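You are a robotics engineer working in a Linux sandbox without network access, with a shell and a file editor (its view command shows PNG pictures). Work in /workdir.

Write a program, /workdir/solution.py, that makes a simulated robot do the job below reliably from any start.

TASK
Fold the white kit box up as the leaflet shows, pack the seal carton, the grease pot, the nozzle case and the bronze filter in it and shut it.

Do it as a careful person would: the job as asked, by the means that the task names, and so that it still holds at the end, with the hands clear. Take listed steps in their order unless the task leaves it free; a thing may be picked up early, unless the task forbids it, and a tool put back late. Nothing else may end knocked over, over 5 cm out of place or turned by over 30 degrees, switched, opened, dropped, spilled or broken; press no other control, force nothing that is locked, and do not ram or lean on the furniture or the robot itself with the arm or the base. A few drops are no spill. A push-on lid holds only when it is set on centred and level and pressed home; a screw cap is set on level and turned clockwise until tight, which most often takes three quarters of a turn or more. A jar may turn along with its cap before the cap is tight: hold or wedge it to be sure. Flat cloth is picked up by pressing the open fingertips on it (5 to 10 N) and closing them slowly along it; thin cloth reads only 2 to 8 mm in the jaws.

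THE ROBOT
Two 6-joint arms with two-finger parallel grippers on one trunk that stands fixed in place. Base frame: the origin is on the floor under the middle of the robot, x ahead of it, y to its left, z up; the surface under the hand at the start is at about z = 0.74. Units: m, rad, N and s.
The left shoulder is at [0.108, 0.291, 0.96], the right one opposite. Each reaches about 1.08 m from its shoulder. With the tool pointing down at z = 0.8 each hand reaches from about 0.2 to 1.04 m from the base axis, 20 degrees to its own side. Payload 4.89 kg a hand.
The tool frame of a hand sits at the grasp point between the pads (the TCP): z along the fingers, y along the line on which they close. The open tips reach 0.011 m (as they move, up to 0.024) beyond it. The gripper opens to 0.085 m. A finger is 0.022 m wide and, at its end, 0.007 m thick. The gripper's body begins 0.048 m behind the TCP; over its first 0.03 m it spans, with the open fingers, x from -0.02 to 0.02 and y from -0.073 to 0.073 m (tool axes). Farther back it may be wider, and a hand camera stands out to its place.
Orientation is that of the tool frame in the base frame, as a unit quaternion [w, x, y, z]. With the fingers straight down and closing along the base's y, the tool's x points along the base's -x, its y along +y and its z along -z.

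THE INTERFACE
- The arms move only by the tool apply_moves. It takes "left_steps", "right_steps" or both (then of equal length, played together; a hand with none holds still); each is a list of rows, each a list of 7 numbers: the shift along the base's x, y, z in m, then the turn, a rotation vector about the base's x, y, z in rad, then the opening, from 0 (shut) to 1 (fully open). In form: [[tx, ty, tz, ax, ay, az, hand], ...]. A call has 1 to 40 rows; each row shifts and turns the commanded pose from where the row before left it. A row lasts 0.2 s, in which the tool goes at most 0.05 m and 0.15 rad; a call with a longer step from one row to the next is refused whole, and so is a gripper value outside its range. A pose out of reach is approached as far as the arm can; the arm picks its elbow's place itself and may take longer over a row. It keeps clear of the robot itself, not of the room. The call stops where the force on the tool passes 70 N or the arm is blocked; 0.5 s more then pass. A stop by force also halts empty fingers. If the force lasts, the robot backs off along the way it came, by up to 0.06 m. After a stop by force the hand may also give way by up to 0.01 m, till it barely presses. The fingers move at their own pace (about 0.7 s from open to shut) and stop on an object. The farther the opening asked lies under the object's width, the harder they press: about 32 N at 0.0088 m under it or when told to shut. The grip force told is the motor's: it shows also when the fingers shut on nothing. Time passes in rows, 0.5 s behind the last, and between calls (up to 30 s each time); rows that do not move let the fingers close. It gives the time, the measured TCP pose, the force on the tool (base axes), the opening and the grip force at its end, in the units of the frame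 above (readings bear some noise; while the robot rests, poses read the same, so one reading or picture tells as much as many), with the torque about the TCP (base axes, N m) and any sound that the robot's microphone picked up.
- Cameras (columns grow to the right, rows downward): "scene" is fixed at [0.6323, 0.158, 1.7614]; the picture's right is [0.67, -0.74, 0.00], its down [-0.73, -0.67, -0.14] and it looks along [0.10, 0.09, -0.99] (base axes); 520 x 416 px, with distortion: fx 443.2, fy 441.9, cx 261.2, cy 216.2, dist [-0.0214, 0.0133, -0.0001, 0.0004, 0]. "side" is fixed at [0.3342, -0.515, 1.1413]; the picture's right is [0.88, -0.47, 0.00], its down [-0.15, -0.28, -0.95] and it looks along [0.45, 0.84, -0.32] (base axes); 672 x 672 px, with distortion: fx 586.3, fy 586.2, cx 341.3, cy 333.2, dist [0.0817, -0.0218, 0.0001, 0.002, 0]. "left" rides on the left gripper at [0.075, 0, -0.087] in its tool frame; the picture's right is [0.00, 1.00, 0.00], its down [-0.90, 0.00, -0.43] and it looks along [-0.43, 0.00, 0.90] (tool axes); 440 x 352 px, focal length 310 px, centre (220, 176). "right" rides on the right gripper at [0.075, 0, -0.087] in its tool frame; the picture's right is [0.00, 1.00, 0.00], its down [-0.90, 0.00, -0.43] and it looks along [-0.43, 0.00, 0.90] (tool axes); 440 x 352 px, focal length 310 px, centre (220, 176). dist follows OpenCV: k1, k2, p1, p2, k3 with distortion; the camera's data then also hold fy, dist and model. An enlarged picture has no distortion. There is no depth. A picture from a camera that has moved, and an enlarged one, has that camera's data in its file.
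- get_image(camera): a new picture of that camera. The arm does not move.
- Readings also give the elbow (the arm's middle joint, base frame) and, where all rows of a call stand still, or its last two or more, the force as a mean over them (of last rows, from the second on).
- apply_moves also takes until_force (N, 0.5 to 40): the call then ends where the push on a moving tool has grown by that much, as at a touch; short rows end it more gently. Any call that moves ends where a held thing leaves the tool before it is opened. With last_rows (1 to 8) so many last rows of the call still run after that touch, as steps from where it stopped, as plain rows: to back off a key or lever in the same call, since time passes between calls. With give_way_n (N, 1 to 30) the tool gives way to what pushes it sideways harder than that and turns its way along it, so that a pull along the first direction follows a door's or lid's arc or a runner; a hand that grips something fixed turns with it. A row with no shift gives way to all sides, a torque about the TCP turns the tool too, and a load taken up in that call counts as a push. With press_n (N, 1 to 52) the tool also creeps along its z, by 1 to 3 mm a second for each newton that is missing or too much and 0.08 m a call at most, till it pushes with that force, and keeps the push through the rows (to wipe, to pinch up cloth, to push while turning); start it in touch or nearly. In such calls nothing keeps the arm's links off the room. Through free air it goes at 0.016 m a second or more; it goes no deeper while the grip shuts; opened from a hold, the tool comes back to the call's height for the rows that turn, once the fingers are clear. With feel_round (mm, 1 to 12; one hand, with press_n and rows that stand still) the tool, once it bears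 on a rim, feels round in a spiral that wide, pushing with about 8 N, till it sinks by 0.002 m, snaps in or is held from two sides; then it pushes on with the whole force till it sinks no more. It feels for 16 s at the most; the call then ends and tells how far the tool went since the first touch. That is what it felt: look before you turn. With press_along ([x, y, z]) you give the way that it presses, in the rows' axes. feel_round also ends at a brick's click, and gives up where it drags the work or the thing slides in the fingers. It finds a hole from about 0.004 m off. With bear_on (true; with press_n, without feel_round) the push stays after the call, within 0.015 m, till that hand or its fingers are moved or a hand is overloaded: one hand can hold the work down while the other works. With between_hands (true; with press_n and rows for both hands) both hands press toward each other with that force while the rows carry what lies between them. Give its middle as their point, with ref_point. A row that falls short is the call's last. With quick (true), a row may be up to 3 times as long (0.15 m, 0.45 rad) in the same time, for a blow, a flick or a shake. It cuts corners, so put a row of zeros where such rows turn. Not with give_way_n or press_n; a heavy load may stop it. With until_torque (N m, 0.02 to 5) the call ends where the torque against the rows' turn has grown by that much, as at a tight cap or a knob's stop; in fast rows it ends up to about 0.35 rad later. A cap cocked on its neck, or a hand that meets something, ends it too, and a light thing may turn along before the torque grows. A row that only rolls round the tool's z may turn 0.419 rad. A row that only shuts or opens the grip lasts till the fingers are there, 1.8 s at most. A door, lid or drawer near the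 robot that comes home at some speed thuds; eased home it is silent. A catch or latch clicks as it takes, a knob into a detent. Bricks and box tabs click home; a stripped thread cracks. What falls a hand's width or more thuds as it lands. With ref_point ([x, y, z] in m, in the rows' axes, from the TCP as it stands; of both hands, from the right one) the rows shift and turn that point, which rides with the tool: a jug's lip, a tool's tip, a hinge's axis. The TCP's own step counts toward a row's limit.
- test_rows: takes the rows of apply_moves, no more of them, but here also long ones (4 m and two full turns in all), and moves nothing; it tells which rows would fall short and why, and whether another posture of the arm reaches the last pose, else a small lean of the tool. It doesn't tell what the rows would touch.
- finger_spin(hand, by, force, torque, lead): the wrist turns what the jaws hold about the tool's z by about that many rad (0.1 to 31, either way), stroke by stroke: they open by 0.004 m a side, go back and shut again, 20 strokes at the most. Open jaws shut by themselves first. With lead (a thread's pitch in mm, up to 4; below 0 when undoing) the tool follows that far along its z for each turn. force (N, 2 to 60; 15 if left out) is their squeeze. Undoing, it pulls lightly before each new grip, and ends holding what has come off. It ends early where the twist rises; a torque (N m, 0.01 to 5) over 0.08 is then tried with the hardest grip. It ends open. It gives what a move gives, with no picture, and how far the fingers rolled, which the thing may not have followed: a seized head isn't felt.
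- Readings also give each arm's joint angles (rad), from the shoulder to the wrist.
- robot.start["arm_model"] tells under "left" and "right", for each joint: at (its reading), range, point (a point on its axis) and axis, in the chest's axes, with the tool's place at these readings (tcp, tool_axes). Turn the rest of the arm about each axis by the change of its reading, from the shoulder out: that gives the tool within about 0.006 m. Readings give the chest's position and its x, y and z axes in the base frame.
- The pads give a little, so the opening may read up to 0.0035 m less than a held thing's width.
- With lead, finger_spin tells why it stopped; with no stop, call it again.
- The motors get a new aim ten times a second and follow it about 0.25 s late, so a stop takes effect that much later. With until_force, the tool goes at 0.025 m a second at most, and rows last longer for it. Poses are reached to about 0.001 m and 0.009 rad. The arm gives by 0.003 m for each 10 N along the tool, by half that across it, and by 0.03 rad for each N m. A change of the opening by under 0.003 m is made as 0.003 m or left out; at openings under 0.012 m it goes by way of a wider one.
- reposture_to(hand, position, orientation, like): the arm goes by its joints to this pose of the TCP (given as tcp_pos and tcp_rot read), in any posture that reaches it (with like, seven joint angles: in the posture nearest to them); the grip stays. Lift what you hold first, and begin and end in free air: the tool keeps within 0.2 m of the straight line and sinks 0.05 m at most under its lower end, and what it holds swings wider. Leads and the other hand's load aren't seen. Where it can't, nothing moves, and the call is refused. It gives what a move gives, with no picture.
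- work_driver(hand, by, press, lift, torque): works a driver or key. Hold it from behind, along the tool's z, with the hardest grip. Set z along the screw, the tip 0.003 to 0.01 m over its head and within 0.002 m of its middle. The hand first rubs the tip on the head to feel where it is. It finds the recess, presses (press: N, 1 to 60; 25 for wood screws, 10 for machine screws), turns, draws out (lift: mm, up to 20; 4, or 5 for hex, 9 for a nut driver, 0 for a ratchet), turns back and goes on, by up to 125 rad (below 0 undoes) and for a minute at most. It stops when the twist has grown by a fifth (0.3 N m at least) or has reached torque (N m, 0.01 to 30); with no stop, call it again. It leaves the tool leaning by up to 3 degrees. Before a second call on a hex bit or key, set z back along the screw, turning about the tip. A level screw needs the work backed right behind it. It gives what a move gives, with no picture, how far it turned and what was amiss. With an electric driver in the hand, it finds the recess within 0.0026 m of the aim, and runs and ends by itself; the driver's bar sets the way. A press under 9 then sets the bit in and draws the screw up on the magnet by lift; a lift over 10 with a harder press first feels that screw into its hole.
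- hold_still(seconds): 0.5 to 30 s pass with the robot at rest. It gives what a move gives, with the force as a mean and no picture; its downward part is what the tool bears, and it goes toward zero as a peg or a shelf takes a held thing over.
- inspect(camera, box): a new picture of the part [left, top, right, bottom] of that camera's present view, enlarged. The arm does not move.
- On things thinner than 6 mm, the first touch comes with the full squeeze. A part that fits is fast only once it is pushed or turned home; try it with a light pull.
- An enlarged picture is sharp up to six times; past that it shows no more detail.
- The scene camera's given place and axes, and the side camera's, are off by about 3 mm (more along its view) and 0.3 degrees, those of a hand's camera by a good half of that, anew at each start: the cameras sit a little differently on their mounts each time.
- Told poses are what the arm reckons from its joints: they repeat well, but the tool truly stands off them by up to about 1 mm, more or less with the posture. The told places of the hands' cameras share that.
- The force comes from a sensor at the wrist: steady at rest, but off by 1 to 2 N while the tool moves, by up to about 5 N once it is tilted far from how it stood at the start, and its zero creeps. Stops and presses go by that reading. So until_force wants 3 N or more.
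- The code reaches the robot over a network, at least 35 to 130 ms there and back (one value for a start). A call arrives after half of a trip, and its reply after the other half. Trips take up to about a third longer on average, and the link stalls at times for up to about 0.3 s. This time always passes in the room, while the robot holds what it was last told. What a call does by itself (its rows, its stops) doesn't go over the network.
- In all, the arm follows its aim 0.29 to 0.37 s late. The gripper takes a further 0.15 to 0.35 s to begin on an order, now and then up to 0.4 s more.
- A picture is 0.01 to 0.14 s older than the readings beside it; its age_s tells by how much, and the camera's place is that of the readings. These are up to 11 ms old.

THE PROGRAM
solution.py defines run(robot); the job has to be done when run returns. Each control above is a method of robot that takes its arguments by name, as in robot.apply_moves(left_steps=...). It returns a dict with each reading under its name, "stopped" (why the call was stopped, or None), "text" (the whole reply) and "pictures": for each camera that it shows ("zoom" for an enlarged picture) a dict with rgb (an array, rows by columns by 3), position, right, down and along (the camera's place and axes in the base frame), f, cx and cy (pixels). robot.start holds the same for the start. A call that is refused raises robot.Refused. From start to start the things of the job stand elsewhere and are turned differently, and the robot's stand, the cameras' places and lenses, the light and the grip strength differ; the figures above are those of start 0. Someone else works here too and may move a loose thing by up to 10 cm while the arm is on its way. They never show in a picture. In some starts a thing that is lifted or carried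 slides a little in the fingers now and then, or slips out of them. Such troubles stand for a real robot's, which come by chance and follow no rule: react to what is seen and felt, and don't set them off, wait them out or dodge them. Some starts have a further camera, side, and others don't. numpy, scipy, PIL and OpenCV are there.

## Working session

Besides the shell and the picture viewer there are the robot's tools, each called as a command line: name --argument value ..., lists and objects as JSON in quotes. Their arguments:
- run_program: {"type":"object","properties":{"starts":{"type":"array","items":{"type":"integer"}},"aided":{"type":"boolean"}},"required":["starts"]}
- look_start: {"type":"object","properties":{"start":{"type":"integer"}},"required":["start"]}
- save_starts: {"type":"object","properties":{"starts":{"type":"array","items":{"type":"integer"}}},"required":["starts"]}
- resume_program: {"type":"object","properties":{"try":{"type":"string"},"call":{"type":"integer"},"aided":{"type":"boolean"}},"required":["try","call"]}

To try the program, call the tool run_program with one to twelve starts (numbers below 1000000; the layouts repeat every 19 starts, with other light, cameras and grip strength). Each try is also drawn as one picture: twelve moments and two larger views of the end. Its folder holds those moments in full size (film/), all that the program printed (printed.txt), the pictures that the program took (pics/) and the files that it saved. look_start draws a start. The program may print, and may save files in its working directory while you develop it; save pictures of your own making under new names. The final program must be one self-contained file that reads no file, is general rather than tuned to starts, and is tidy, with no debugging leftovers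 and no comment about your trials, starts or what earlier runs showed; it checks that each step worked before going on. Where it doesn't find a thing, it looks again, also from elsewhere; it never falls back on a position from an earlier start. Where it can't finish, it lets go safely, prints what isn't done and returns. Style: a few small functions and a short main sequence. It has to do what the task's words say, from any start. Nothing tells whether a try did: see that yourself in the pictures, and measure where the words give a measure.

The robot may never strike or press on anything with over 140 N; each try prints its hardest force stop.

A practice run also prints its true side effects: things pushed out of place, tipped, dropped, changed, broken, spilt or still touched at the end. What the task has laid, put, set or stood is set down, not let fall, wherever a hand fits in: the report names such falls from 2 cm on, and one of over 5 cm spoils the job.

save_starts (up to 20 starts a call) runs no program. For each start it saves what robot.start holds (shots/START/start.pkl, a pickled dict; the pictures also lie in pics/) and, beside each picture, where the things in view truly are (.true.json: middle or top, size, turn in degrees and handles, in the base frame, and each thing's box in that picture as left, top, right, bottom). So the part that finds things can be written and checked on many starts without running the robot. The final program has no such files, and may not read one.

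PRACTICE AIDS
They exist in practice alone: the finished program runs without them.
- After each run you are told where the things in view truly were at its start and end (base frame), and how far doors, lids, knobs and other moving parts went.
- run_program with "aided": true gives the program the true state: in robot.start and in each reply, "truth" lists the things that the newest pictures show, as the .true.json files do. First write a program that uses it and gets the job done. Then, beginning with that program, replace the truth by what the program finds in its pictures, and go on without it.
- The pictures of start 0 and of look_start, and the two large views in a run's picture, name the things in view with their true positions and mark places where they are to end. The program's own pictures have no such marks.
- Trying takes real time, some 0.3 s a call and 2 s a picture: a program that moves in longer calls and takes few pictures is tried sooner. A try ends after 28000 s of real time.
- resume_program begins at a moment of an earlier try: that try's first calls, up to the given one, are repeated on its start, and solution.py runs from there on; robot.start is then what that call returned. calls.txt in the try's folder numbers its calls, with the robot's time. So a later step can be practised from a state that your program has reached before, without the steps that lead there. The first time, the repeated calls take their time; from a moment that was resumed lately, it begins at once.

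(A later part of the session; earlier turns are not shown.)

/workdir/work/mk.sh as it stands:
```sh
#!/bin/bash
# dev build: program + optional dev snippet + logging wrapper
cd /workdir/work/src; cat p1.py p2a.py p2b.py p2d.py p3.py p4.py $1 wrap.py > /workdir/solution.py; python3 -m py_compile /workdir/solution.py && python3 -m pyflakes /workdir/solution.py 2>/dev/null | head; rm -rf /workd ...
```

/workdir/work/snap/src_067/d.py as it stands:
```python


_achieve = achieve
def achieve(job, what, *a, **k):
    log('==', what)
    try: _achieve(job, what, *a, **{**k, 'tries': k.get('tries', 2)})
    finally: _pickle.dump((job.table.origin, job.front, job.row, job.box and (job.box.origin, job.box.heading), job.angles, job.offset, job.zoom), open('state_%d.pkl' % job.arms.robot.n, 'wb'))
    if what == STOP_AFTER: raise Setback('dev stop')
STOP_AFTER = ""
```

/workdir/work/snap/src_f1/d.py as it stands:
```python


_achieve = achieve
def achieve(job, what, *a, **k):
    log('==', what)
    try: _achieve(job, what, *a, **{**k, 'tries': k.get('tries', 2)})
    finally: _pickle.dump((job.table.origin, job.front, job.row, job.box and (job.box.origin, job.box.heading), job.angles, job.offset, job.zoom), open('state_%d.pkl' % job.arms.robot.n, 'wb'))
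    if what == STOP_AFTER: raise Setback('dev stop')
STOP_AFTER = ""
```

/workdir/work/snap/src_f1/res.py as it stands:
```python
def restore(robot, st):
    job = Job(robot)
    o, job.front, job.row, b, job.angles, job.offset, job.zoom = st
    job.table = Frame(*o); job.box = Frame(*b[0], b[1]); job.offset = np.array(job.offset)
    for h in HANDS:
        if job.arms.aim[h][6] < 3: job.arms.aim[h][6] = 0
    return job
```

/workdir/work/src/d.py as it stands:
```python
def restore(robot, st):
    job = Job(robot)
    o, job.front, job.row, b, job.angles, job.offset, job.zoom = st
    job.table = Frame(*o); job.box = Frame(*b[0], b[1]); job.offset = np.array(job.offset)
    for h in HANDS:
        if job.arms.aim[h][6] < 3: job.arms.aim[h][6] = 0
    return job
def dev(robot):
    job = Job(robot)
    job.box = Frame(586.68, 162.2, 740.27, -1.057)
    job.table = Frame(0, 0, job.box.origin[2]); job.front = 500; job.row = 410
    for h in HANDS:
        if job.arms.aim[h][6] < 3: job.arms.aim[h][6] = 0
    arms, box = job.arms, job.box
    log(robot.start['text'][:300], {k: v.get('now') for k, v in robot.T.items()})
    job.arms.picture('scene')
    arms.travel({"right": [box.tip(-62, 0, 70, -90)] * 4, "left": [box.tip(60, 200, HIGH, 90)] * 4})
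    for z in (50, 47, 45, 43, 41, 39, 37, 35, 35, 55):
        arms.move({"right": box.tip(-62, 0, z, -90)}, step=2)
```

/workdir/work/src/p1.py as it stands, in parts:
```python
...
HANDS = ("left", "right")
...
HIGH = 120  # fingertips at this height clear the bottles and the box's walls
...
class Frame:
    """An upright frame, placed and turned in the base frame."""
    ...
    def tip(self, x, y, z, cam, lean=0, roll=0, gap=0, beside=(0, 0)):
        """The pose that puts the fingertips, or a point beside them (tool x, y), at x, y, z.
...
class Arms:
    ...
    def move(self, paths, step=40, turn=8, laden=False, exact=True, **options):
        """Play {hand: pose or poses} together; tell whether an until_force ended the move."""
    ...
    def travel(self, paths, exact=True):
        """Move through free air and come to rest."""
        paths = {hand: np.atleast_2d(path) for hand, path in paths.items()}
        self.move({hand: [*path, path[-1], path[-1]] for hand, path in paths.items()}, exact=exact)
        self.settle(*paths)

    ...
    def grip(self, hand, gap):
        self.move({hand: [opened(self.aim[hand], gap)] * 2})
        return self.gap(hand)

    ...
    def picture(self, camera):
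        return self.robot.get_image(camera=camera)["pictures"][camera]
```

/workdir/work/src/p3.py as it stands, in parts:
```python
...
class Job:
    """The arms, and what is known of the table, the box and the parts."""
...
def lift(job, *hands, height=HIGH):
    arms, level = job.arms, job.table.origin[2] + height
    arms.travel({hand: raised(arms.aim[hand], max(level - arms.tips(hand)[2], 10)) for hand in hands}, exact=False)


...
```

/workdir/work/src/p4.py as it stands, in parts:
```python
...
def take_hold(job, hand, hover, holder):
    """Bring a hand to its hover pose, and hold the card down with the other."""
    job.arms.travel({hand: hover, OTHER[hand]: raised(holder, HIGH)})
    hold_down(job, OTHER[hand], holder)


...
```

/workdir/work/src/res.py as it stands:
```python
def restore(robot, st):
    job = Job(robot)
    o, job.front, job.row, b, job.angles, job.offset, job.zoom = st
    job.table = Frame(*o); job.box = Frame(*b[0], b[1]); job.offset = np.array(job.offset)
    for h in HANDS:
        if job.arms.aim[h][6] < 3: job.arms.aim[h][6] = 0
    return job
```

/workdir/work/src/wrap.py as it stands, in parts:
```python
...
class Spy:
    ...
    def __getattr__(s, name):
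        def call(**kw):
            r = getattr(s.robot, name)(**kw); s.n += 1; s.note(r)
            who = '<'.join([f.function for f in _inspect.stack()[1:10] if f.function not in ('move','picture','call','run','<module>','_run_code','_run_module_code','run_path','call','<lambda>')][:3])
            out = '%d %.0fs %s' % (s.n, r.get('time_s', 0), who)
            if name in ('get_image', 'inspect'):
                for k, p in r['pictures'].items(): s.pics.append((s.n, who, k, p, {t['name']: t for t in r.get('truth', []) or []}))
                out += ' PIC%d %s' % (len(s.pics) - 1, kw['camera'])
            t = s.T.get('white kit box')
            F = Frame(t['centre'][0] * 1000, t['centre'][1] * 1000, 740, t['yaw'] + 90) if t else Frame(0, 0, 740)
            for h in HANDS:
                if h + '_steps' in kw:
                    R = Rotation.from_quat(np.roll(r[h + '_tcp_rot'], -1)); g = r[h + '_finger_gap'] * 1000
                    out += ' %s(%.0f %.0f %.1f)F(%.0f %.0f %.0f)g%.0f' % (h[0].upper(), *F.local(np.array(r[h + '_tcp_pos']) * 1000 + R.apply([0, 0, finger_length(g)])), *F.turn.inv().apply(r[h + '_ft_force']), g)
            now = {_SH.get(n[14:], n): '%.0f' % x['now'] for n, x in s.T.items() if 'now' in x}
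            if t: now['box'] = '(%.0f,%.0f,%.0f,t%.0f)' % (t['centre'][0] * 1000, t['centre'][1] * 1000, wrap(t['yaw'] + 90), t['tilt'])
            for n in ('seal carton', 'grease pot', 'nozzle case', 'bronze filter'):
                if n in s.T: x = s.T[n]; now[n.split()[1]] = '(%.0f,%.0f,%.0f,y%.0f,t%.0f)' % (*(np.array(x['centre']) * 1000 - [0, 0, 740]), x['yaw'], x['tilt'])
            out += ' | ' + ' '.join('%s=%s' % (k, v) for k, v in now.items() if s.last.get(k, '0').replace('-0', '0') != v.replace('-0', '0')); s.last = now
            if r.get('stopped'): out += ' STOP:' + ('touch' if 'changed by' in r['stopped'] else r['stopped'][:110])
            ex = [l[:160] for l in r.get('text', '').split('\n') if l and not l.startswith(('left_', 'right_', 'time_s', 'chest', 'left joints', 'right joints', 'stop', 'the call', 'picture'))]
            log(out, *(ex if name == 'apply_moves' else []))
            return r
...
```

```bash
cd /workdir/work; cut -c1-330 ../runs/075*/log.txt; grep -n "squeeze\|heard" ../runs/067*/log.txt | grep -E "grip<squeeze|heard" | cut -c9-170
```

```text
time_s: 578.9
left_tcp_pos: [0.6174, 0.175, 0.8393]
left_tcp_rot: [0.098, 0.896, 0.362, -0.239]
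left_ft_force: [-2.0, -0.8, 0.3]
left_mean force: [-1.82, -0.68, 0.43]
left_ft_torque: [0.14, -0.24, 0.02]
left_finger_gap: 0.0
left_grip_force: 19.6
left_joint angles: [0.042, 0.592, 0.0, 1.595, 1.812, 1 {'white kit box': None, 'seal carton': None, 'white kit box inside': None, 'nozzle case': None, 'bronze filter': None, 'white kit box wall top': 70.0, 'white kit box inner wall': 108.2, 'white kit box front wall': 89.7, 'white kit box right front ear': 89.6, 'white kit box l
1 0s dev<_run_module_as_main PIC0 scene | WT=70 IW=108 FW=90 RFE=90 LBE=86 LS=90 RBE=87 RS=89 box=(587,162,-1,t0) carton=(547,407,9,y90,t0) case=(718,408,9,y-90,t0) filter=(794,411,11,y44,t0)
2 582s travel<dev<_run_module_as_main L(60 201 120.9)F(-0 0 0)g0 R(-62 0 70.6)F(-1 -1 0)g0 | 
3 585s dev<_run_module_as_main R(-62 0 51.1)F(-1 -0 1)g0 | 
4 586s dev<_run_module_as_main R(-62 0 48.3)F(-1 -0 0)g0 | 
5 587s dev<_run_module_as_main R(-62 1 47.6)F(-1 -1 4)g0 | 
6 588s dev<_run_module_as_main R(-62 1 47.4)F(-2 -1 7)g0 | 
7 589s dev<_run_module_as_main R(-62 1 47.3)F(-3 -2 12)g0 | 
8 590s dev<_run_module_as_main R(-62 1 47.1)F(-4 -3 16)g0 | 
9 591s dev<_run_module_as_main R(-62 1 47.1)F(-5 -4 20)g0 | 
10 592s dev<_run_module_as_main R(-62 1 47.1)F(-6 -5 24)g0 | 
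11 593s dev<_run_module_as_main R(-62 1 47.1)F(-6 -5 24)g0 | IW=107
12 595s dev<_run_module_as_main R(-62 1 56.4)F(-1 0 0)g0 | RS=88
067_start23/log.txt:260:227 545s grip<squeeze_front_wall<fold_front_wall R(-67 -10 7.6)F(0 0 -0)g9 | IW=110 BW=-0 box=(585,163,-1,t0)
067_start23/log.txt:262:229 549s grip<squeeze_front_wall<fold_front_wall R(-66 -10 6.2)F(0 1 0)g30 | IW=103 WT=76 box=(584,163,-1,t0)
067_start23/log.txt:265:232 560s fold_front_wall<achieve<achieve R(-62 -1 53.9)F(-0 0 -1)g0 | IW=86 WT=93 FW=89 heard: click, click
067_start27/log.txt:259:226 552s grip<squeeze_front_wall<fold_front_wall R(-66 -8 7.0)F(0 0 -0)g9 | 
067_start27/log.txt:261:228 555s grip<squeeze_front_wall<fold_front_wall R(-66 -8 7.7)F(-0 0 0)g30 | IW=101 WT=78
067_start27/log.txt:264:231 567s fold_front_wall<achieve<achieve R(-61 2 54.8)F(-0 -0 -0)g0 | LS=89 IW=90 WT=89 FW=89 heard: click, click
067_start28/log.txt:288:252 603s grip<squeeze_front_wall<fold_front_wall R(-67 -9 6.6)F(1 1 -0)g9 | IW=109 BW=-0 box=(531,162,0,t0)
067_start28/log.txt:290:254 606s grip<squeeze_front_wall<fold_front_wall R(-66 -9 3.7)F(0 0 0)g30 | WT=73 IW=106 box=(530,162,0,t0)
067_start28/log.txt:293:257 617s fold_front_wall<achieve<achieve R(-61 1 55.4)F(1 1 0)g0 | WT=87 IW=92 FW=89 heard: click, click
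067_start31/log.txt:262:229 553s grip<squeeze_front_wall<fold_front_wall R(-66 -11 6.7)F(-1 -0 0)g9 | WT=79
067_start31/log.txt:264:231 556s grip<squeeze_front_wall<fold_front_wall R(-66 -11 7.4)F(-1 0 0)g30 | FW=89 WT=80 IW=99
067_start31/log.txt:267:234 568s fold_front_wall<achieve<achieve R(-62 -1 54.6)F(-1 -1 -0)g0 | WT=90 IW=89 heard: click, click
067_start33/log.txt:244:213 515s grip<squeeze_front_wall<fold_front_wall R(-66 -9 7.5)F(-1 -0 -0)g9 | WT=77 box=(584,159,0,t0)
067_start33/log.txt:246:215 518s grip<squeeze_front_wall<fold_front_wall R(-66 -9 5.2)F(-0 0 0)g30 | IW=101
067_start33/log.txt:249:218 530s fold_front_wall<achieve<achieve R(-60 1 55.2)F(-1 0 -0)g0 | FW=89 WT=89 IW=90 box=(583,159,0,t0) heard: click, click
067_start34/log.txt:351:305 730s grip<squeeze_front_wall<fold_front_wall R(-65 -11 6.2)F(-0 0 0)g9 | IW=108 WT=72 FW=90 box=(638,163,1,t0)
067_start34/log.txt:353:307 733s grip<squeeze_front_wall<fold_front_wall R(-64 -11 4.3)F(-1 0 1)g30 | IW=103 WT=76 box=(637,163,1,t0)
067_start34/log.txt:356:310 744s fold_front_wall<achieve<achieve R(-60 -1 55.3)F(-1 -0 -0)g0 | IW=89 WT=90 FW=89 heard: click, click
```

```bash
cd /workdir/work; sed -i "s/F(%.0f %.0f %.0f)g%.0f/F(%.0f %.0f %.0f)g%.1f/; s/: '%.0f' % x\['now'\]/: ('%.1f' if n[14:] in ('wall top','inner wall') else '%.0f') % x['now']/" src/wrap.py; (cat src/res.py; cat <<'E'
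def dev(robot):
    job = Job(robot)
    job.box = Frame(586.68, 162.2, 740.27, -1.057)
    job.table = Frame(0, 0, job.box.origin[2]); job.front = 500; job.row = 410
    for h in HANDS:
        if job.arms.aim[h][6] < 3: job.arms.aim[h][6] = 0
    arms, box = job.arms, job.box
    job.arms.picture('scene')
    def astride(z, gap): return box.tip(-65, -10, z, -90, gap=gap)
    arms.travel({"right": [astride(70, 30)] * 4, "left": [box.tip(60, 200, HIGH, 90)] * 4})
    arms.move({"right": astride(16, 30)}, step=10)
    for gap in (20, 14, 10.5):
        arms.move({"right": [astride(16, gap)] * 10})
    for z in (13, 10, 7):
        arms.move({"right": astride(z, 10.5)}, step=2)
    arms.grip("right", 30)
    lift(job, "right", height=70)
    arms.travel({"right": [box.tip(-62, 0, 70, -90)] * 4})
    for z in (50, 47, 45, 43, 41, 39, 37, 35, 35, 55):
        arms.move({"right": box.tip(-62, 0, z, -90)}, step=2)
E
) > src/d.py; ./mk.sh d.py
```

```text
(no output)
```

resume_program --try "073_start989" --call 251 --aided true

```text
start 989: the program ran to its end; ended at 616 s after 22 calls; force stops 0; side effects: none; picture: runs/076_start989/film.png
truly, at the start (base frame, m): white kit box middle [0.673, 0.153, 0.741], turned -117.0 degrees; seal carton middle [0.888, 0.272, 0.749], turned 16.0 degrees; white kit box inside top [0.674, 0.153, 0.743], turned -117.0 degrees; grease pot middle [0.634, 0.423, 0.75], turned 2.0 degrees; nozzle case middle [0.572, -0.04, 0.749], turned -50.0 degrees; bronze filter middle [0.679, -0.049, 0.751], turned -1.0 degrees; blue flush bottle middle [0.553, -0.124, 0.782], turned 22.0 degrees; green primer bottle middle [0.553, -0.182, 0.777], turned 22.0 degrees; white kit box right side middle [0.624,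 0.057, 0.741], turned to 0.0 degrees (shut 90.0, open 0.0); white kit box left front ear middle [0.638, 0.292, 0.741], turned to -0.0 degrees (shut 90.0, open 0.0); white kit box right front ear middle [0.541, 0.098, 0.741], turned to -0.0 degrees (shut 90.0, open 0.0); yellow oil bottle middle [0.553, -0.24, 0.779], turned 22.0 degrees; white kit box inner wall middle [0.547, 0.216, 0.741], turned to 0.0 degrees (shut 90.0, open 0.0); white kit box right back ear middle [0.705, 0.017, 0.741], turned to 0.0 degrees (shut 90.0, open 0.0); white kit box wall top middle [0.569, 0.205, 0.741], turned to -0.0 degrees (shut 90.0, open 0.0); white kit box front wall middle [0.592, 0.194, 0.741], turned to -0.0 degrees (shut 90.0, open 0.0)
truly, at the end (base frame, m): white kit box middle [0.588, 0.162, 0.742], turned -91.0 degrees; white kit box inside top [0.589, 0.162, 0.743], turned -91.0 degrees; grease pot middle [0.634, 0.423, 0.75], turned 2.0 degrees; nozzle case middle [0.718, 0.408, 0.749], turned -90.0 degrees; bronze filter middle [0.794, 0.411, 0.751], turned 44.0 degrees; white kit box wall top middle [0.521, 0.163, 0.786], turned to 70.6 degrees (shut 90.0, open 0.0); white kit box inner wall middle [0.526, 0.163, 0.766], turned to 105.0 degrees (shut 90.0, open 0.0); white kit box front wall middle [0.518, 0.163, 0.763], turned to 89.4 degrees (shut 90.0, open 0.0); white kit box right front ear middle [0.521, 0.103, 0.764], turned to 89.5 degrees (shut 90.0, open 0.0); white kit box left front ear middle [0.522, 0.223, 0.763], turned to 89.5 degrees (shut 90.0, open 0.0); white kit box right side middle [0.586, 0.075, 0.763], turned to 88.5 degrees (shut 90.0, open 0.0); white kit box left side middle [0.589, 0.249, 0.763], turned to 89.6 degrees (shut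 90.0, open 0.0); white kit box right back ear middle [0.654, 0.099, 0.764], turned to 87.3 degrees (shut 90.0, open 0.0); white kit box left back ear middle [0.656, 0.224, 0.763], turned to 86.5 degrees (shut 90.0, open 0.0); white kit box back wall middle [0.678, 0.161, 0.741], turned to -0.0 degrees (shut 90.0, open 0.0); white kit box left lid wing middle [0.768, 0.258, 0.742], turned to 0.0 degrees (shut 90.0, open 0.0)
truly, parts that move: white kit box right side turns from 90 (shut) to 0 (open) degrees: 0 at the start, 0 to 89.4 on the way, 88.5 at the end; white kit box left front ear turns from 90 (shut) to 0 (open) degrees: -0 at the start, -0 to 89.6 on the way, 89.5 at the end; white kit box right front ear turns from 90 (shut) to 0 (open) degrees: -0 at the start, -0 to 89.6 on the way, 89.5 at the end; white kit box inner wall turns from 90 (shut) to 0 (open) degrees: 0 at the start, 0 to 108.2 on the way, 105 at the end; white kit box right back ear turns from 90 (shut) to 0 (open) degrees: 0 at the start, 0 to 87.3 on the way, 87.3 at the end; white kit box wall top turns from 90 (shut) to 0 (open) degrees: -0 at the start, -0 to 71 on the way, 70.6 at the end; white kit box front wall turns from 90 (shut) to 0 (open) degrees: -0 at the start, -0 to 89.7 on the way, 89.4 at the end; white kit box left back ear turns from 90 (shut) to 0 (open) degrees: 86.5 at the start, 86.5 to 86.5 on the way, 86.5 at the end
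```

```bash
cd /workdir/work; cut -c1-200 ../runs/076*/log.txt | sed 's/<_run_module_as_main//'
```

```text
1 0s dev PIC0 scene | WT=70.0 IW=108.2 FW=90 RFE=90 LBE=86 LFE=90 LS=90 RBE=87 RS=89 box=(587,162,-1,t0) carton=(547,407,9,y90,t0) pot=(634,423,10,y2,t0) case=(718,408,9,y-90,t0) f
2 582s travel<dev L(60 200 120.8)F(-1 0 -0)g0.0 R(-65 -10 70.8)F(-2 -0 0)g29.9 | 
3 584s dev R(-65 -10 16.3)F(-1 0 1)g29.9 | 
4 588s dev R(-65 -10 16.3)F(-1 0 0)g20.1 | 
5 591s dev R(-65 -10 16.4)F(-1 0 0)g13.9 | 
6 593s dev R(-65 -10 16.4)F(-1 -0 0)g11.2 | WT=70.9 IW=105.9
7 594s dev R(-65 -9 15.1)F(-2 -0 4)g11.2 | 
8 596s dev R(-65 -9 12.3)F(-2 -0 5)g11.2 | 
9 597s dev R(-65 -9 9.9)F(-2 -1 6)g11.2 | 
10 599s grip<dev R(-65 -9 10.4)F(-1 -0 1)g29.9 | WT=70.6 IW=106.0
11 600s travel<lift<dev R(-65 -9 67.6)F(-1 -0 -0)g29.9 | 
12 602s travel<dev R(-62 -0 70.4)F(-1 -0 0)g0.0 | 
13 605s dev R(-62 0 50.7)F(-1 0 1)g0.0 | 
14 606s dev R(-62 -0 47.9)F(-0 -0 2)g0.0 | WT=70.5
15 607s dev R(-62 -0 47.7)F(-1 -1 5)g0.0 | 
16 608s dev R(-62 -0 47.5)F(-2 -2 9)g0.0 | WT=70.6 IW=105.7
17 609s dev R(-62 -0 47.1)F(-3 -3 13)g0.0 | WT=70.7 IW=105.5
18 610s dev R(-62 -0 47.0)F(-3 -3 16)g0.0 | WT=70.8 IW=105.3
19 611s dev R(-62 -0 46.9)F(-4 -4 19)g0.0 | WT=70.9 IW=105.1
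20 612s dev R(-62 0 46.8)F(-5 -5 24)g0.0 | WT=71.0 IW=105.0
21 613s dev R(-63 0 46.8)F(-5 -5 24)g0.0 | RS=88 box=(588,162,-1,t0)
22 616s dev R(-63 -0 55.6)F(-1 -1 0)g0.0 | WT=70.6 FW=89
```

```bash
cd /workdir/work; sed -i "s/in ('wall top','inner wall')/in ('wall top','inner wall','front wall')/" src/wrap.py; (cat src/res.py; cat <<'E'
def dev(robot):
    job = Job(robot)
    job.box = Frame(586.68, 162.2, 740.27, -1.057)
    job.table = Frame(0, 0, job.box.origin[2]); job.front = 500; job.row = 410
    for h in HANDS:
        if job.arms.aim[h][6] < 3: job.arms.aim[h][6] = 0
    arms, box = job.arms, job.box
    job.arms.picture('scene')
    def inside(x, z): return box.tip(x, -10, z, 180, -10, beside=(11, 0))
    take_hold(job, "right", inside(-45, 70), box.tip(22, 5, 8, 45, 30))
    arms.move({"right": inside(-45, 14)}, step=20)
    for x in (-55, -57, -58, -59, -60, -61, -62, -63):
        arms.move({"right": inside(x, 14)}, step=2)
    for z in (12, 10, 8, 6):
        arms.move({"right": inside(-63, z)}, step=2)
    arms.move({"right": [inside(-50, 8), inside(-50, 70)]}, step=10)
    lift(job, "left")
    arms.travel({"right": [box.tip(-62, 0, 70, -90)] * 4, "left": [box.tip(60, 200, HIGH, 90)] * 4})
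    for z in (50, 45, 41, 37, 35, 55):
        arms.move({"right": box.tip(-62, 0, z, -90)}, step=2)
E
) > src/d.py; ./mk.sh d.py
```

```text
(no output)
```

resume_program --try "073_start989" --call 251 --aided true

```text
start 989: the program ran to its end; ended at 585 s after 4 calls; force stops 0; side effects: none; picture: runs/077_start989/film.png
truly, at the start (base frame, m): white kit box middle [0.673, 0.153, 0.741], turned -117.0 degrees; seal carton middle [0.888, 0.272, 0.749], turned 16.0 degrees; white kit box inside top [0.674, 0.153, 0.743], turned -117.0 degrees; grease pot middle [0.634, 0.423, 0.75], turned 2.0 degrees; nozzle case middle [0.572, -0.04, 0.749], turned -50.0 degrees; bronze filter middle [0.679, -0.049, 0.751], turned -1.0 degrees; blue flush bottle middle [0.553, -0.124, 0.782], turned 22.0 degrees; green primer bottle middle [0.553, -0.182, 0.777], turned 22.0 degrees; white kit box right side middle [0.624, 0.057, 0.741], turned to 0.0 degrees (shut 90.0, open 0.0); white kit box left front ear middle [0.638, 0.292, 0.741], turned to -0.0 degrees (shut 90.0, open 0.0); white kit box right front ear middle [0.541, 0.098, 0.741], turned to -0.0 degrees (shut 90.0, open 0.0); yellow oil bottle middle [0.553, -0.24, 0.779], turned 22.0 degrees; white kit box inner wall middle [0.547, 0.216, 0.741], turned to 0.0 degrees (shut 90.0, open 0.0); white kit box right back ear middle [0.705, 0.017, 0.741], turned to 0.0 degrees (shut 90.0, open 0.0); white kit box wall top middle [0.569, 0.205, 0.741], turned to -0.0 degrees (shut 90.0, open 0.0); white kit box front wall middle [0.592, 0.194, 0.741], turned to -0.0 degrees (shut 90.0, open 0.0)
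truly, at the end (base frame, m): white kit box middle [0.587, 0.162, 0.742], turned -91.0 degrees; seal carton middle [0.547, 0.407, 0.749], turned 90.0 degrees; white kit box inside top [0.589, 0.162, 0.743], turned -91.0 degrees; grease pot middle [0.634, 0.423, 0.75], turned 2.0 degrees; nozzle case middle [0.718, 0.408, 0.749], turned -90.0 degrees; bronze filter middle [0.794, 0.411, 0.751], turned 44.0 degrees; white kit box wall top middle [0.521, 0.163, 0.786], turned to 70.0 degrees (shut 90.0, open 0.0); white kit box inner wall middle [0.525, 0.163, 0.766], turned to 108.2 degrees (shut 90.0, open 0.0); white kit box front wall middle [0.518, 0.163, 0.763], turned to 89.7 degrees (shut 90.0, open 0.0); white kit box right front ear middle [0.52, 0.104, 0.763], turned to 89.6 degrees (shut 90.0, open 0.0); white kit box left back ear middle [0.656, 0.223, 0.763], turned to 86.5 degrees (shut 90.0, open 0.0); white kit box left front ear middle [0.522, 0.223, 0.763], turned to 89.6 degrees (shut 90.0, open 0.0); white kit box back wall middle [0.678, 0.16, 0.742], turned to -0.0 degrees (shut 90.0, open 0.0); white kit box left side middle [0.589, 0.249, 0.763], turned to 89.7 degrees (shut 90.0, open 0.0); white kit box right side middle [0.586, 0.075, 0.763], turned to 89.4 degrees (shut 90.0, open 0.0); white kit box right back ear middle [0.653, 0.098, 0.763], turned to 87.3 degrees (shut 90.0, open 0.0)
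truly, parts that move: white kit box right side turns from 90 (shut) to 0 (open) degrees: 0 at the start, 0 to 89.4 on the way, 89.4 at the end; white kit box left front ear turns from 90 (shut) to 0 (open) degrees: -0 at the start, -0 to 89.6 on the way, 89.6 at the end; white kit box right front ear turns from 90 (shut) to 0 (open) degrees: -0 at the start, -0 to 89.6 on the way, 89.6 at the end; white kit box inner wall turns from 90 (shut) to 0 (open) degrees: 0 at the start, 0 to 108.2 on the way, 108.2 at the end; white kit box right back ear turns from 90 (shut) to 0 (open) degrees: 0 at the start, 0 to 87.3 on the way, 87.3 at the end; white kit box wall top turns from 90 (shut) to 0 (open) degrees: -0 at the start, -0 to 70 on the way, 70 at the end; white kit box front wall turns from 90 (shut) to 0 (open) degrees: -0 at the start, -0 to 89.7 on the way, 89.7 at the end; white kit box left back ear turns from 90 (shut) to 0 (open) degrees: 86.5 at the start, 86.5 to 86.5 on the way, 86.5 at the end
ry: (dev if 'dev' in globals() else _run)(spy)
         ~~~~~~~~~~~~~~~~~~~~~~~~~~~~~~~~~~~~~^^^^^
  File "solution.py", line 1046, in dev
    take_hold(job, "right", inside(-45, 70), box.tip(22, 5, 8, 45, 30))
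    ~~~~~~~~~^^^^^^^^^^^^^^^^^^^^^^^^^^^^^^^^^^^^^^^^^^^^^^^^^^^^^^^^^^
  File "solution.py", line 770, in take_hold
    hold_down(job, OTHER[hand], holder)
    ~~~~~~~~~^^^^^^^^^^^^^^^^^^^^^^^^^^
  File "solution.py", line 553, in hold_down
    touch(job, hand, pose)
    ~~~~~^^^^^^^^^^^^^^^^^
  File "solution.py", line 548, in touch
    require(touched and abs(job.arms.aim[hand][2] - pose[2]) < 8, "a fingertip did not land where it should")
    ~~~~~~~^^^^^^^^^^^^^^^^^^^^^^^^^^^^^^^^^^^^^^^^^^^^^^^^^^^^^^^^^^^^^^^^^^^^^^^^^^^^^^^^^^^^^^^^^^^^^^^^^^
  File "solution.py", line 37, in require
    raise Setback(complaint)
<run_path>.Setback: a fingertip did not land where it should
```

```bash
cd /workdir/work; cut -c1-200 ../runs/077*/log.txt | sed 's/<_run_module_as_main//'
```

```text
1 0s dev PIC0 scene | WT=70.0 IW=108.2 FW=89.7 RFE=90 LBE=86 LFE=90 LS=90 RBE=87 RS=89 box=(587,162,-1,t0) carton=(547,407,9,y90,t0) pot=(634,423,10,y2,t0) case=(718,408,9,y-90,t0)
2 582s travel<take_hold<dev L(22 5 128.7)F(1 1 -1)g0.0 R(-34 -10 69.3)F(-4 -1 1)g0.0 | 
3 584s touch<hold_down<take_hold L(28 5 55.2)F(5 -2 45)g0.0 | 
4 585s lower<touch<hold_down L(28 5 52.7)F(-1 -0 3)g0.0 |  STOP:touch
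PRINT ry: (dev if 'dev' in globals() else _run)(spy)
         ~~~~~~~~~~~~~~~~~~~~~~~~~~~~~~~~~~~~~^^^^^
  File "solution.py", line 1046, in dev
    take_hold(job, "right", inside(-45, 70), box.tip(22, 5, 8, 45, 30))
    ~~~~~~~~~^^^^^^^^^^^^^^^^^^^^^^^^^^^^^^^^^^^^^^^^^^^^^^^^^^^^^^^^^^
  File "solution.py", line 770, in take_hold
    hold_down(job, OTHER[hand], holder)
    ~~~~~~~~~^^^^^^^^^^^^^^^^^^^^^^^^^^
  File "solution.py", line 553, in hold_down
    touch(job, hand, pose)
    ~~~~~^^^^^^^^^^^^^^^^^
  File "solution.py", line 548, in touch
    require(touched and abs(job.arms.aim[hand][2] - pose[2]) < 8, "a fingertip did not land where it should")
    ~~~~~~~^^^^^^^^^^^^^^^^^^^^^^^^^^^^^^^^^^^^^^^^^^^^^^^^^^^^^^^^^^^^^^^^^^^^^^^^^^^^^^^^^^^^^^^^^^^^^^^^^^
  File "solution.py", line 37, in require
    raise Setback(complaint)
<run_path>.Setback: a fingertip did not land where it should
```

```bash
cd /workdir/work; (cat src/res.py; cat <<'E'
def dev(robot):
    job = Job(robot)
    job.box = Frame(586.68, 162.2, 740.27, -1.057)
    job.table = Frame(0, 0, job.box.origin[2]); job.front = 500; job.row = 410
    for h in HANDS:
        if job.arms.aim[h][6] < 3: job.arms.aim[h][6] = 0
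    arms, box = job.arms, job.box
    job.arms.picture('scene')
    def inside(x, z): return box.tip(x, -10, z, -90, roll=-5, gap=33, beside=(0, -16.5))
    take_hold(job, "right", inside(-48, 70), box.tip(22, 5, 8, 45, 30))
    arms.move({"right": inside(-48, 12)}, step=20)
    for x in (-55, -57, -58, -59, -60, -61, -62, -63):
        arms.move({"right": inside(x, 12)}, step=2)
    for z in (10, 8, 6):
        arms.move({"right": inside(-63, z)}, step=2)
    arms.move({"right": [inside(-50, 8), inside(-50, 70)]}, step=10)
    lift(job, "left")
    arms.travel({"right": [box.tip(-62, 0, 70, -90)] * 4, "left": [box.tip(60, 200, HIGH, 90)] * 4})
    for z in (50, 45, 41, 37, 35, 55):
        arms.move({"right": box.tip(-62, 0, z, -90)}, step=2)
E
) > src/d.py; ./mk.sh d.py
```

```text
(no output)
```

resume_program --try "073_start989" --call 251 --aided true

```text
start 989: the program ran to its end; ended at 617 s after 26 calls; force stops 0; side effects: none; picture: runs/078_start989/film.png
truly, at the start (base frame, m): white kit box middle [0.673, 0.153, 0.741], turned -117.0 degrees; seal carton middle [0.888, 0.272, 0.749], turned 16.0 degrees; white kit box inside top [0.674, 0.153, 0.743], turned -117.0 degrees; grease pot middle [0.634, 0.423, 0.75], turned 2.0 degrees; nozzle case middle [0.572, -0.04, 0.749], turned -50.0 degrees; bronze filter middle [0.679, -0.049, 0.751], turned -1.0 degrees; blue flush bottle middle [0.553, -0.124, 0.782], turned 22.0 degrees; green primer bottle middle [0.553, -0.182, 0.777], turned 22.0 degrees; white kit box right side middle [0.624, 0.057, 0.741], turned to 0.0 degrees (shut 90.0, open 0.0); white kit box left front ear middle [0.638, 0.292, 0.741], turned to -0.0 degrees (shut 90.0, open 0.0); white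 kit box right front ear middle [0.541, 0.098, 0.741], turned to -0.0 degrees (shut 90.0, open 0.0); yellow oil bottle middle [0.553, -0.24, 0.779], turned 22.0 degrees; white kit box inner wall middle [0.547, 0.216, 0.741], turned to 0.0 degrees (shut 90.0, open 0.0); white kit box right back ear middle [0.705, 0.017, 0.741], turned to 0.0 degrees (shut 90.0, open 0.0); white kit box wall top middle [0.569, 0.205, 0.741], turned to -0.0 degrees (shut 90.0, open 0.0); white kit box front wall middle [0.592, 0.194, 0.741], turned to -0.0 degrees (shut 90.0, open 0.0)
truly, at the end (base frame, m): white kit box middle [0.587, 0.162, 0.742], turned -91.0 degrees; white kit box inside top [0.589, 0.162, 0.743], turned -91.0 degrees; grease pot middle [0.634, 0.423, 0.75], turned 2.0 degrees; nozzle case middle [0.718, 0.408, 0.749], turned -90.0 degrees; bronze filter middle [0.794, 0.411, 0.751], turned 44.0 degrees; white kit box inner wall middle [0.514, 0.163, 0.786], turned to 63.2 degrees (shut 90.0, open 0.0); white kit box wall top middle [0.492, 0.164, 0.779], turned to 53.5 degrees (shut 90.0, open 0.0); white kit box front wall middle [0.504, 0.163, 0.758], turned to 51.5 degrees (shut 90.0, open 0.0); white kit box left front ear middle [0.521, 0.223, 0.763], turned to 86.9 degrees (shut 90.0, open 0.0); white kit box right front ear middle [0.519, 0.103, 0.764], turned to 87.5 degrees (shut 90.0, open 0.0); white kit box left side middle [0.589, 0.248, 0.763], turned to 89.7 degrees (shut 90.0, open 0.0); white kit box right side middle [0.585, 0.074, 0.763], turned to 87.4 degrees (shut 90.0, open 0.0); white kit box left back ear middle [0.655, 0.223, 0.763], turned to 86.5 degrees (shut 90.0, open 0.0); white kit box right back ear middle [0.653, 0.097,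 0.764], turned to 87.3 degrees (shut 90.0, open 0.0); white kit box back wall middle [0.678, 0.16, 0.742], turned to -0.1 degrees (shut 90.0, open 0.0); white kit box left lid wing middle [0.768, 0.256, 0.742], turned to 0.0 degrees (shut 90.0, open 0.0)
truly, parts that move: white kit box right side turns from 90 (shut) to 0 (open) degrees: 0 at the start, 0 to 90.2 on the way, 87.4 at the end; white kit box left front ear turns from 90 (shut) to 0 (open) degrees: -0 at the start, -0 to 90.4 on the way, 86.9 at the end; white kit box right front ear turns from 90 (shut) to 0 (open) degrees: -0 at the start, -0 to 91.3 on the way, 87.5 at the end; white kit box inner wall turns from 90 (shut) to 0 (open) degrees: 0 at the start, 0 to 108.4 on the way, 63.2 at the end; white kit box right back ear turns from 90 (shut) to 0 (open) degrees: 0 at the start, 0 to 87.3 on the way, 87.3 at the end; white kit box wall top turns from 90 (shut) to 0 (open) degrees: -0 at the start, -0 to 70.4 on the way, 53.5 at the end; white kit box front wall turns from 90 (shut) to 0 (open) degrees: -0 at the start, -0 to 89.7 on the way, 51.5 at the end; white kit box left back ear turns from 90 (shut) to 0 (open) degrees: 86.5 at the start, 86.5 to 86.5 on the way, 86.5 at the end
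```

```bash
cd /workdir/work; cut -c1-200 ../runs/078*/log.txt | sed 's/<_run_module_as_main//'
```

```text
1 0s dev PIC0 scene | WT=70.0 IW=108.2 FW=89.7 RFE=90 LBE=86 LFE=90 LS=90 RBE=87 RS=89 box=(587,162,-1,t0) carton=(547,407,9,y90,t0) pot=(634,423,10,y2,t0) case=(718,408,9,y-90,t0)
2 580s travel<take_hold<dev L(22 5 128.8)F(-2 -0 1)g0.0 R(-65 -10 69.9)F(-1 0 0)g33.3 | 
3 582s touch<hold_down<take_hold L(22 5 37.2)F(-2 -1 1)g0.0 | 
4 585s lower<touch<hold_down L(22 5 7.7)F(-1 -1 2)g0.0 | WT=69.8 IW=108.4 STOP:touch
5 587s hold_down<take_hold<dev L(22 5 7.0)F(-9 -0 31)g0.0 | IW=108.3
6 588s dev R(-65 -10 11.5)F(-1 -0 1)g32.6 | IW=108.2
7 590s dev R(-72 -10 11.6)F(-1 0 0)g33.3 | 
8 591s dev R(-74 -10 11.0)F(-1 -0 0)g33.3 | IW=108.1
9 592s dev R(-75 -10 11.5)F(-1 -0 -0)g33.3 | IW=108.0
10 593s dev R(-75 -10 11.3)F(2 0 0)g33.7 | WT=70.4 IW=103.7 FW=89.3
11 594s dev R(-75 -10 11.2)F(4 0 -2)g33.7 | 
12 594s dev R(-76 -10 11.3)F(6 0 -2)g34.0 | IW=103.8 box=(588,162,-1,t0)
13 595s dev R(-75 -10 11.3)F(9 2 -3)g34.3 | WT=70.2 IW=104.3 FW=89.4 box=(587,162,-1,t0)
14 596s dev R(-75 -10 11.3)F(9 3 -2)g34.3 | WT=70.1 IW=105.7 FW=89.5
15 597s dev R(-76 -10 10.8)F(9 2 1)g34.3 | WT=70.2
16 598s dev R(-76 -10 10.8)F(8 1 5)g34.3 | 
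17 599s dev R(-76 -10 9.6)F(8 0 6)g34.3 | WT=70.3
18 602s dev R(-67 -10 69.4)F(-1 -0 0)g33.3 | WT=70.2 IW=105.6 box=(588,162,-1,t0)
19 603s travel<lift<dev L(21 5 110.3)F(-2 -0 0)g0.0 | WT=52.6 IW=63.2 FW=51.5 RFE=88 LFE=87 RS=87
20 606s travel<dev L(58 200 120.4)F(-1 -0 -0)g0.0 R(-63 -0 70.3)F(-1 -0 1)g0.0 | 
21 609s dev R(-63 1 50.5)F(-1 0 1)g0.0 | WT=53.1 FW=51.4 RFE=87
22 611s dev R(-63 1 46.6)F(-0 -0 3)g0.0 | WT=55.0 IW=67.4 FW=50.5 RFE=88 RS=89
23 612s dev R(-62 1 45.5)F(-1 -2 10)g0.0 | WT=55.1 IW=68.6 FW=50.8 RS=90
24 613s dev R(-62 1 45.3)F(-4 -3 17)g0.0 | IW=68.7 FW=51.1 RFE=90 LFE=89
25 614s dev R(-62 1 45.1)F(-2 -2 21)g0.0 | WT=54.6 IW=69.2 FW=51.5 RFE=91 LFE=90
26 617s dev R(-62 1 55.7)F(-1 -1 1)g0.0 | WT=53.5 IW=63.2 RFE=88 LFE=87 RS=87 box=(587,162,-1,t0)
```

```bash
cd /workdir/work; sed -i 's/roll=-5, gap=33/roll=6, gap=33/' src/d.py; ./mk.sh d.py
```

```text
(no output)
```

resume_program --try "073_start989" --call 251 --aided true

```text
start 989: the program ran to its end; ended at 617 s after 26 calls; force stops 0; side effects: none; picture: runs/079_start989/film.png
truly, at the start (base frame, m): white kit box middle [0.673, 0.153, 0.741], turned -117.0 degrees; seal carton middle [0.888, 0.272, 0.749], turned 16.0 degrees; white kit box inside top [0.674, 0.153, 0.743], turned -117.0 degrees; grease pot middle [0.634, 0.423, 0.75], turned 2.0 degrees; nozzle case middle [0.572, -0.04, 0.749], turned -50.0 degrees; bronze filter middle [0.679, -0.049, 0.751], turned -1.0 degrees; blue flush bottle middle [0.553, -0.124, 0.782], turned 22.0 degrees; green primer bottle middle [0.553, -0.182, 0.777], turned 22.0 degrees; white kit box right side middle [0.624, 0.057, 0.741], turned to 0.0 degrees (shut 90.0, open 0.0); white kit box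 left front ear middle [0.638, 0.292, 0.741], turned to -0.0 degrees (shut 90.0, open 0.0); white kit box right front ear middle [0.541, 0.098, 0.741], turned to -0.0 degrees (shut 90.0, open 0.0); yellow oil bottle middle [0.553, -0.24, 0.779], turned 22.0 degrees; white kit box inner wall middle [0.547, 0.216, 0.741], turned to 0.0 degrees (shut 90.0, open 0.0); white kit box right back ear middle [0.705, 0.017, 0.741], turned to 0.0 degrees (shut 90.0, open 0.0); white kit box wall top middle [0.569, 0.205, 0.741], turned to -0.0 degrees (shut 90.0, open 0.0); white kit box front wall middle [0.592, 0.194, 0.741], turned to -0.0 degrees (shut 90.0, open 0.0)
truly, at the end (base frame, m): white kit box middle [0.587, 0.162, 0.742], turned -91.0 degrees; white kit box inside top [0.588, 0.162, 0.743], turned -91.0 degrees; grease pot middle [0.634, 0.423, 0.75], turned 2.0 degrees; nozzle case middle [0.718, 0.408, 0.749], turned -90.0 degrees; bronze filter middle [0.794, 0.411, 0.751], turned 44.0 degrees; white kit box inner wall middle [0.513, 0.163, 0.786], turned to 63.2 degrees (shut 90.0, open 0.0); white kit box wall top middle [0.492, 0.164, 0.778], turned to 53.5 degrees (shut 90.0, open 0.0); white kit box front wall middle [0.504, 0.164, 0.758], turned to 51.3 degrees (shut 90.0, open 0.0); white kit box right front ear middle [0.519, 0.103, 0.764], turned to 87.5 degrees (shut 90.0, open 0.0); white kit box left front ear middle [0.521, 0.223, 0.763], turned to 86.9 degrees (shut 90.0, open 0.0); white kit box right side middle [0.585, 0.075, 0.763], turned to 87.4 degrees (shut 90.0, open 0.0); white kit box left side middle [0.588, 0.249, 0.763], turned to 89.7 degrees (shut 90.0, open 0.0); white kit box right back ear middle [0.652, 0.098, 0.764],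 turned to 87.3 degrees (shut 90.0, open 0.0); white kit box left back ear middle [0.655, 0.223, 0.763], turned to 86.5 degrees (shut 90.0, open 0.0); white kit box back wall middle [0.678, 0.16, 0.742], turned to -0.0 degrees (shut 90.0, open 0.0); white kit box left lid wing middle [0.768, 0.257, 0.742], turned to 0.0 degrees (shut 90.0, open 0.0)
truly, parts that move: white kit box right side turns from 90 (shut) to 0 (open) degrees: 0 at the start, 0 to 90.3 on the way, 87.4 at the end; white kit box left front ear turns from 90 (shut) to 0 (open) degrees: -0 at the start, -0 to 89.6 on the way, 86.9 at the end; white kit box right front ear turns from 90 (shut) to 0 (open) degrees: -0 at the start, -0 to 89.6 on the way, 87.5 at the end; white kit box inner wall turns from 90 (shut) to 0 (open) degrees: 0 at the start, 0 to 108.4 on the way, 63.2 at the end; white kit box right back ear turns from 90 (shut) to 0 (open) degrees: 0 at the start, 0 to 87.3 on the way, 87.3 at the end; white kit box wall top turns from 90 (shut) to 0 (open) degrees: -0 at the start, -0 to 70.6 on the way, 53.5 at the end; white kit box front wall turns from 90 (shut) to 0 (open) degrees: -0 at the start, -0 to 89.7 on the way, 51.3 at the end; white kit box left back ear turns from 90 (shut) to 0 (open) degrees: 86.5 at the start, 86.5 to 86.5 on the way, 86.5 at the end
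```

```bash
cd /workdir/work; cut -c1-200 ../runs/079*/log.txt | sed 's/<_run_module_as_main//'
```

```text
1 0s dev PIC0 scene | WT=70.0 IW=108.2 FW=89.7 RFE=90 LBE=86 LFE=90 LS=90 RBE=87 RS=89 box=(587,162,-1,t0) carton=(547,407,9,y90,t0) pot=(634,423,10,y2,t0) case=(718,408,9,y-90,t0)
2 580s travel<take_hold<dev L(22 5 128.3)F(-2 -0 1)g0.0 R(-65 -9 72.8)F(-1 -0 0)g33.3 | 
3 582s touch<hold_down<take_hold L(22 5 38.1)F(-2 -1 2)g0.0 | 
4 585s lower<touch<hold_down L(22 5 7.6)F(-2 -0 3)g0.0 | WT=69.8 IW=108.4 STOP:touch
5 587s hold_down<take_hold<dev L(22 5 7.5)F(-9 0 31)g0.0 | IW=108.3
6 588s dev R(-65 -10 14.7)F(-1 -0 1)g32.6 | IW=108.2
7 590s dev R(-71 -10 14.2)F(-1 -0 -0)g33.3 | 
8 591s dev R(-74 -10 14.6)F(-1 -0 0)g33.3 | IW=108.1
9 592s dev R(-75 -10 14.6)F(-1 -0 -0)g33.3 | IW=108.0
10 593s dev R(-75 -10 14.4)F(3 0 0)g33.7 | WT=70.5 IW=103.4 FW=89.3
11 594s dev R(-75 -10 14.4)F(4 1 -2)g33.7 | WT=70.6
12 594s dev R(-75 -10 14.6)F(7 2 -2)g34.0 | IW=103.5
13 596s dev R(-75 -10 14.6)F(8 1 -2)g34.3 | WT=70.5 IW=103.6
14 596s dev R(-76 -10 14.5)F(10 2 -3)g34.3 | WT=70.1 IW=104.6 FW=89.4
15 597s dev R(-76 -10 14.4)F(7 -0 2)g34.0 | WT=70.2 IW=105.8 FW=89.5
16 598s dev R(-76 -10 13.7)F(6 -1 4)g34.0 | 
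17 599s dev R(-76 -10 12.2)F(7 1 6)g34.3 | IW=105.9
18 602s dev R(-68 -10 73.2)F(-1 -0 -0)g33.3 | box=(588,162,-1,t0)
19 603s travel<lift<dev L(21 5 110.0)F(-2 -0 0)g0.0 | WT=52.6 IW=63.2 FW=51.5 RFE=88 LFE=87 RS=87
20 606s travel<dev L(59 201 120.0)F(-1 1 -0)g0.0 R(-63 -0 70.8)F(-1 -0 0)g0.0 | 
21 610s dev R(-63 -0 49.5)F(-1 -0 1)g0.0 | WT=53.9 IW=63.9 FW=51.2 RFE=87
22 611s dev R(-63 -0 46.4)F(-0 -0 4)g0.0 | WT=55.1 IW=67.6 FW=50.6 RFE=88 RS=90
23 612s dev R(-62 -0 45.3)F(-2 -1 10)g0.0 | WT=55.2 IW=68.5 FW=51.1
24 613s dev R(-62 -0 45.1)F(-0 -3 16)g0.0 | IW=68.6 LFE=88
25 614s dev R(-62 -0 45.0)F(-1 -4 21)g0.0 | WT=54.6 IW=69.2 FW=51.3 RFE=89
26 617s dev R(-62 -0 54.8)F(-1 -1 0)g0.0 | WT=53.5 IW=63.2 RFE=88 LFE=87 RS=87 box=(587,162,-1,t0)
```

```bash
cd /workdir/work; sed -i 's/for x in (-55, -57, -58, -59, -60, -61, -62, -63)/for x in (-58, -61, -63, -64, -65, -66, -67)/; s/for z in (10, 8, 6):/for z in (10, 8, 6, 4, 2):/; s/inside(-63, z)/inside(-67, z)/' src/d.py; ./mk.sh d.py
```

```text
(no output)
```

resume_program --try "073_start989" --call 251 --aided true

```text
start 989: the program ran to its end; ended at 618 s after 27 calls; force stops 0; side effects: none; picture: runs/080_start989/film.png
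truly, at the start (base frame, m): white kit box middle [0.673, 0.153, 0.741], turned -117.0 degrees; seal carton middle [0.888, 0.272, 0.749], turned 16.0 degrees; white kit box inside top [0.674, 0.153, 0.743], turned -117.0 degrees; grease pot middle [0.634, 0.423, 0.75], turned 2.0 degrees; nozzle case middle [0.572, -0.04, 0.749], turned -50.0 degrees; bronze filter middle [0.679, -0.049, 0.751], turned -1.0 degrees; blue flush bottle middle [0.553, -0.124, 0.782], turned 22.0 degrees; green primer bottle middle [0.553, -0.182, 0.777], turned 22.0 degrees; white kit box right side middle [0.624, 0.057, 0.741], turned to 0.0 degrees (shut 90.0, open 0.0); white kit box left front ear middle [0.638, 0.292, 0.741], turned to -0.0 degrees (shut 90.0, open 0.0); white kit box right front ear middle [0.541, 0.098, 0.741], turned to -0.0 degrees (shut 90.0, open 0.0); yellow oil bottle middle [0.553, -0.24, 0.779], turned 22.0 degrees; white kit box inner wall middle [0.547, 0.216, 0.741], turned to 0.0 degrees (shut 90.0, open 0.0); white kit box right back ear middle [0.705, 0.017, 0.741], turned to 0.0 degrees (shut 90.0, open 0.0); white kit box wall top middle [0.569, 0.205, 0.741], turned to -0.0 degrees (shut 90.0, open 0.0); white kit box front wall middle [0.592, 0.194, 0.741], turned to -0.0 degrees (shut 90.0, open 0.0)
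truly, at the end (base frame, m): white kit box middle [0.587, 0.162, 0.741], turned -91.0 degrees; white kit box inside top [0.589, 0.162, 0.743], turned -91.0 degrees; grease pot middle [0.634, 0.423, 0.75], turned 2.0 degrees; nozzle case middle [0.718, 0.408, 0.749], turned -90.0 degrees; bronze filter middle [0.794, 0.411, 0.751], turned 44.0 degrees; white kit box wall top middle [0.521, 0.163, 0.785], turned to 87.3 degrees (shut 90.0, open 0.0); white kit box inner wall middle [0.525, 0.163, 0.764], turned to 91.7 degrees (shut 90.0, open 0.0); white kit box front wall middle [0.518, 0.163, 0.763], turned to 89.3 degrees (shut 90.0, open 0.0); white kit box left front ear middle [0.523, 0.223, 0.763], turned to 89.5 degrees (shut 90.0, open 0.0); white kit box right front ear middle [0.52, 0.104, 0.763], turned to 89.5 degrees (shut 90.0, open 0.0); white kit box left side middle [0.589, 0.249, 0.763], turned to 89.6 degrees (shut 90.0, open 0.0); white kit box right side middle [0.586, 0.075, 0.763], turned to 89.3 degrees (shut 90.0, open 0.0); white kit box right back ear middle [0.653, 0.098, 0.763], turned to 87.3 degrees (shut 90.0, open 0.0); white kit box left back ear middle [0.656, 0.223, 0.763], turned to 86.5 degrees (shut 90.0, open 0.0); white kit box back wall middle [0.678, 0.16, 0.742], turned to 0.0 degrees (shut 90.0, open 0.0); white kit box left lid wing middle [0.768, 0.257, 0.742], turned to 0.0 degrees (shut 90.0, open 0.0)
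truly, parts that move: white kit box right side turns from 90 (shut) to 0 (open) degrees: 0 at the start, 0 to 89.4 on the way, 89.3 at the end; white kit box left front ear turns from 90 (shut) to 0 (open) degrees: -0 at the start, -0 to 90 on the way, 89.5 at the end; white kit box right front ear turns from 90 (shut) to 0 (open) degrees: -0 at the start, -0 to 90 on the way, 89.5 at the end; white kit box inner wall turns from 90 (shut) to 0 (open) degrees: 0 at the start, 0 to 109.2 on the way, 91.7 at the end; white kit box right back ear turns from 90 (shut) to 0 (open) degrees: 0 at the start, 0 to 87.3 on the way, 87.3 at the end; white kit box wall top turns from 90 (shut) to 0 (open) degrees: -0 at the start, -0 to 87.3 on the way, 87.3 at the end; white kit box front wall turns from 90 (shut) to 0 (open) degrees: -0 at the start, -0 to 90.6 on the way, 89.3 at the end; white kit box left back ear turns from 90 (shut) to 0 (open) degrees: 86.5 at the start, 86.5 to 86.5 on the way, 86.5 at the end
```

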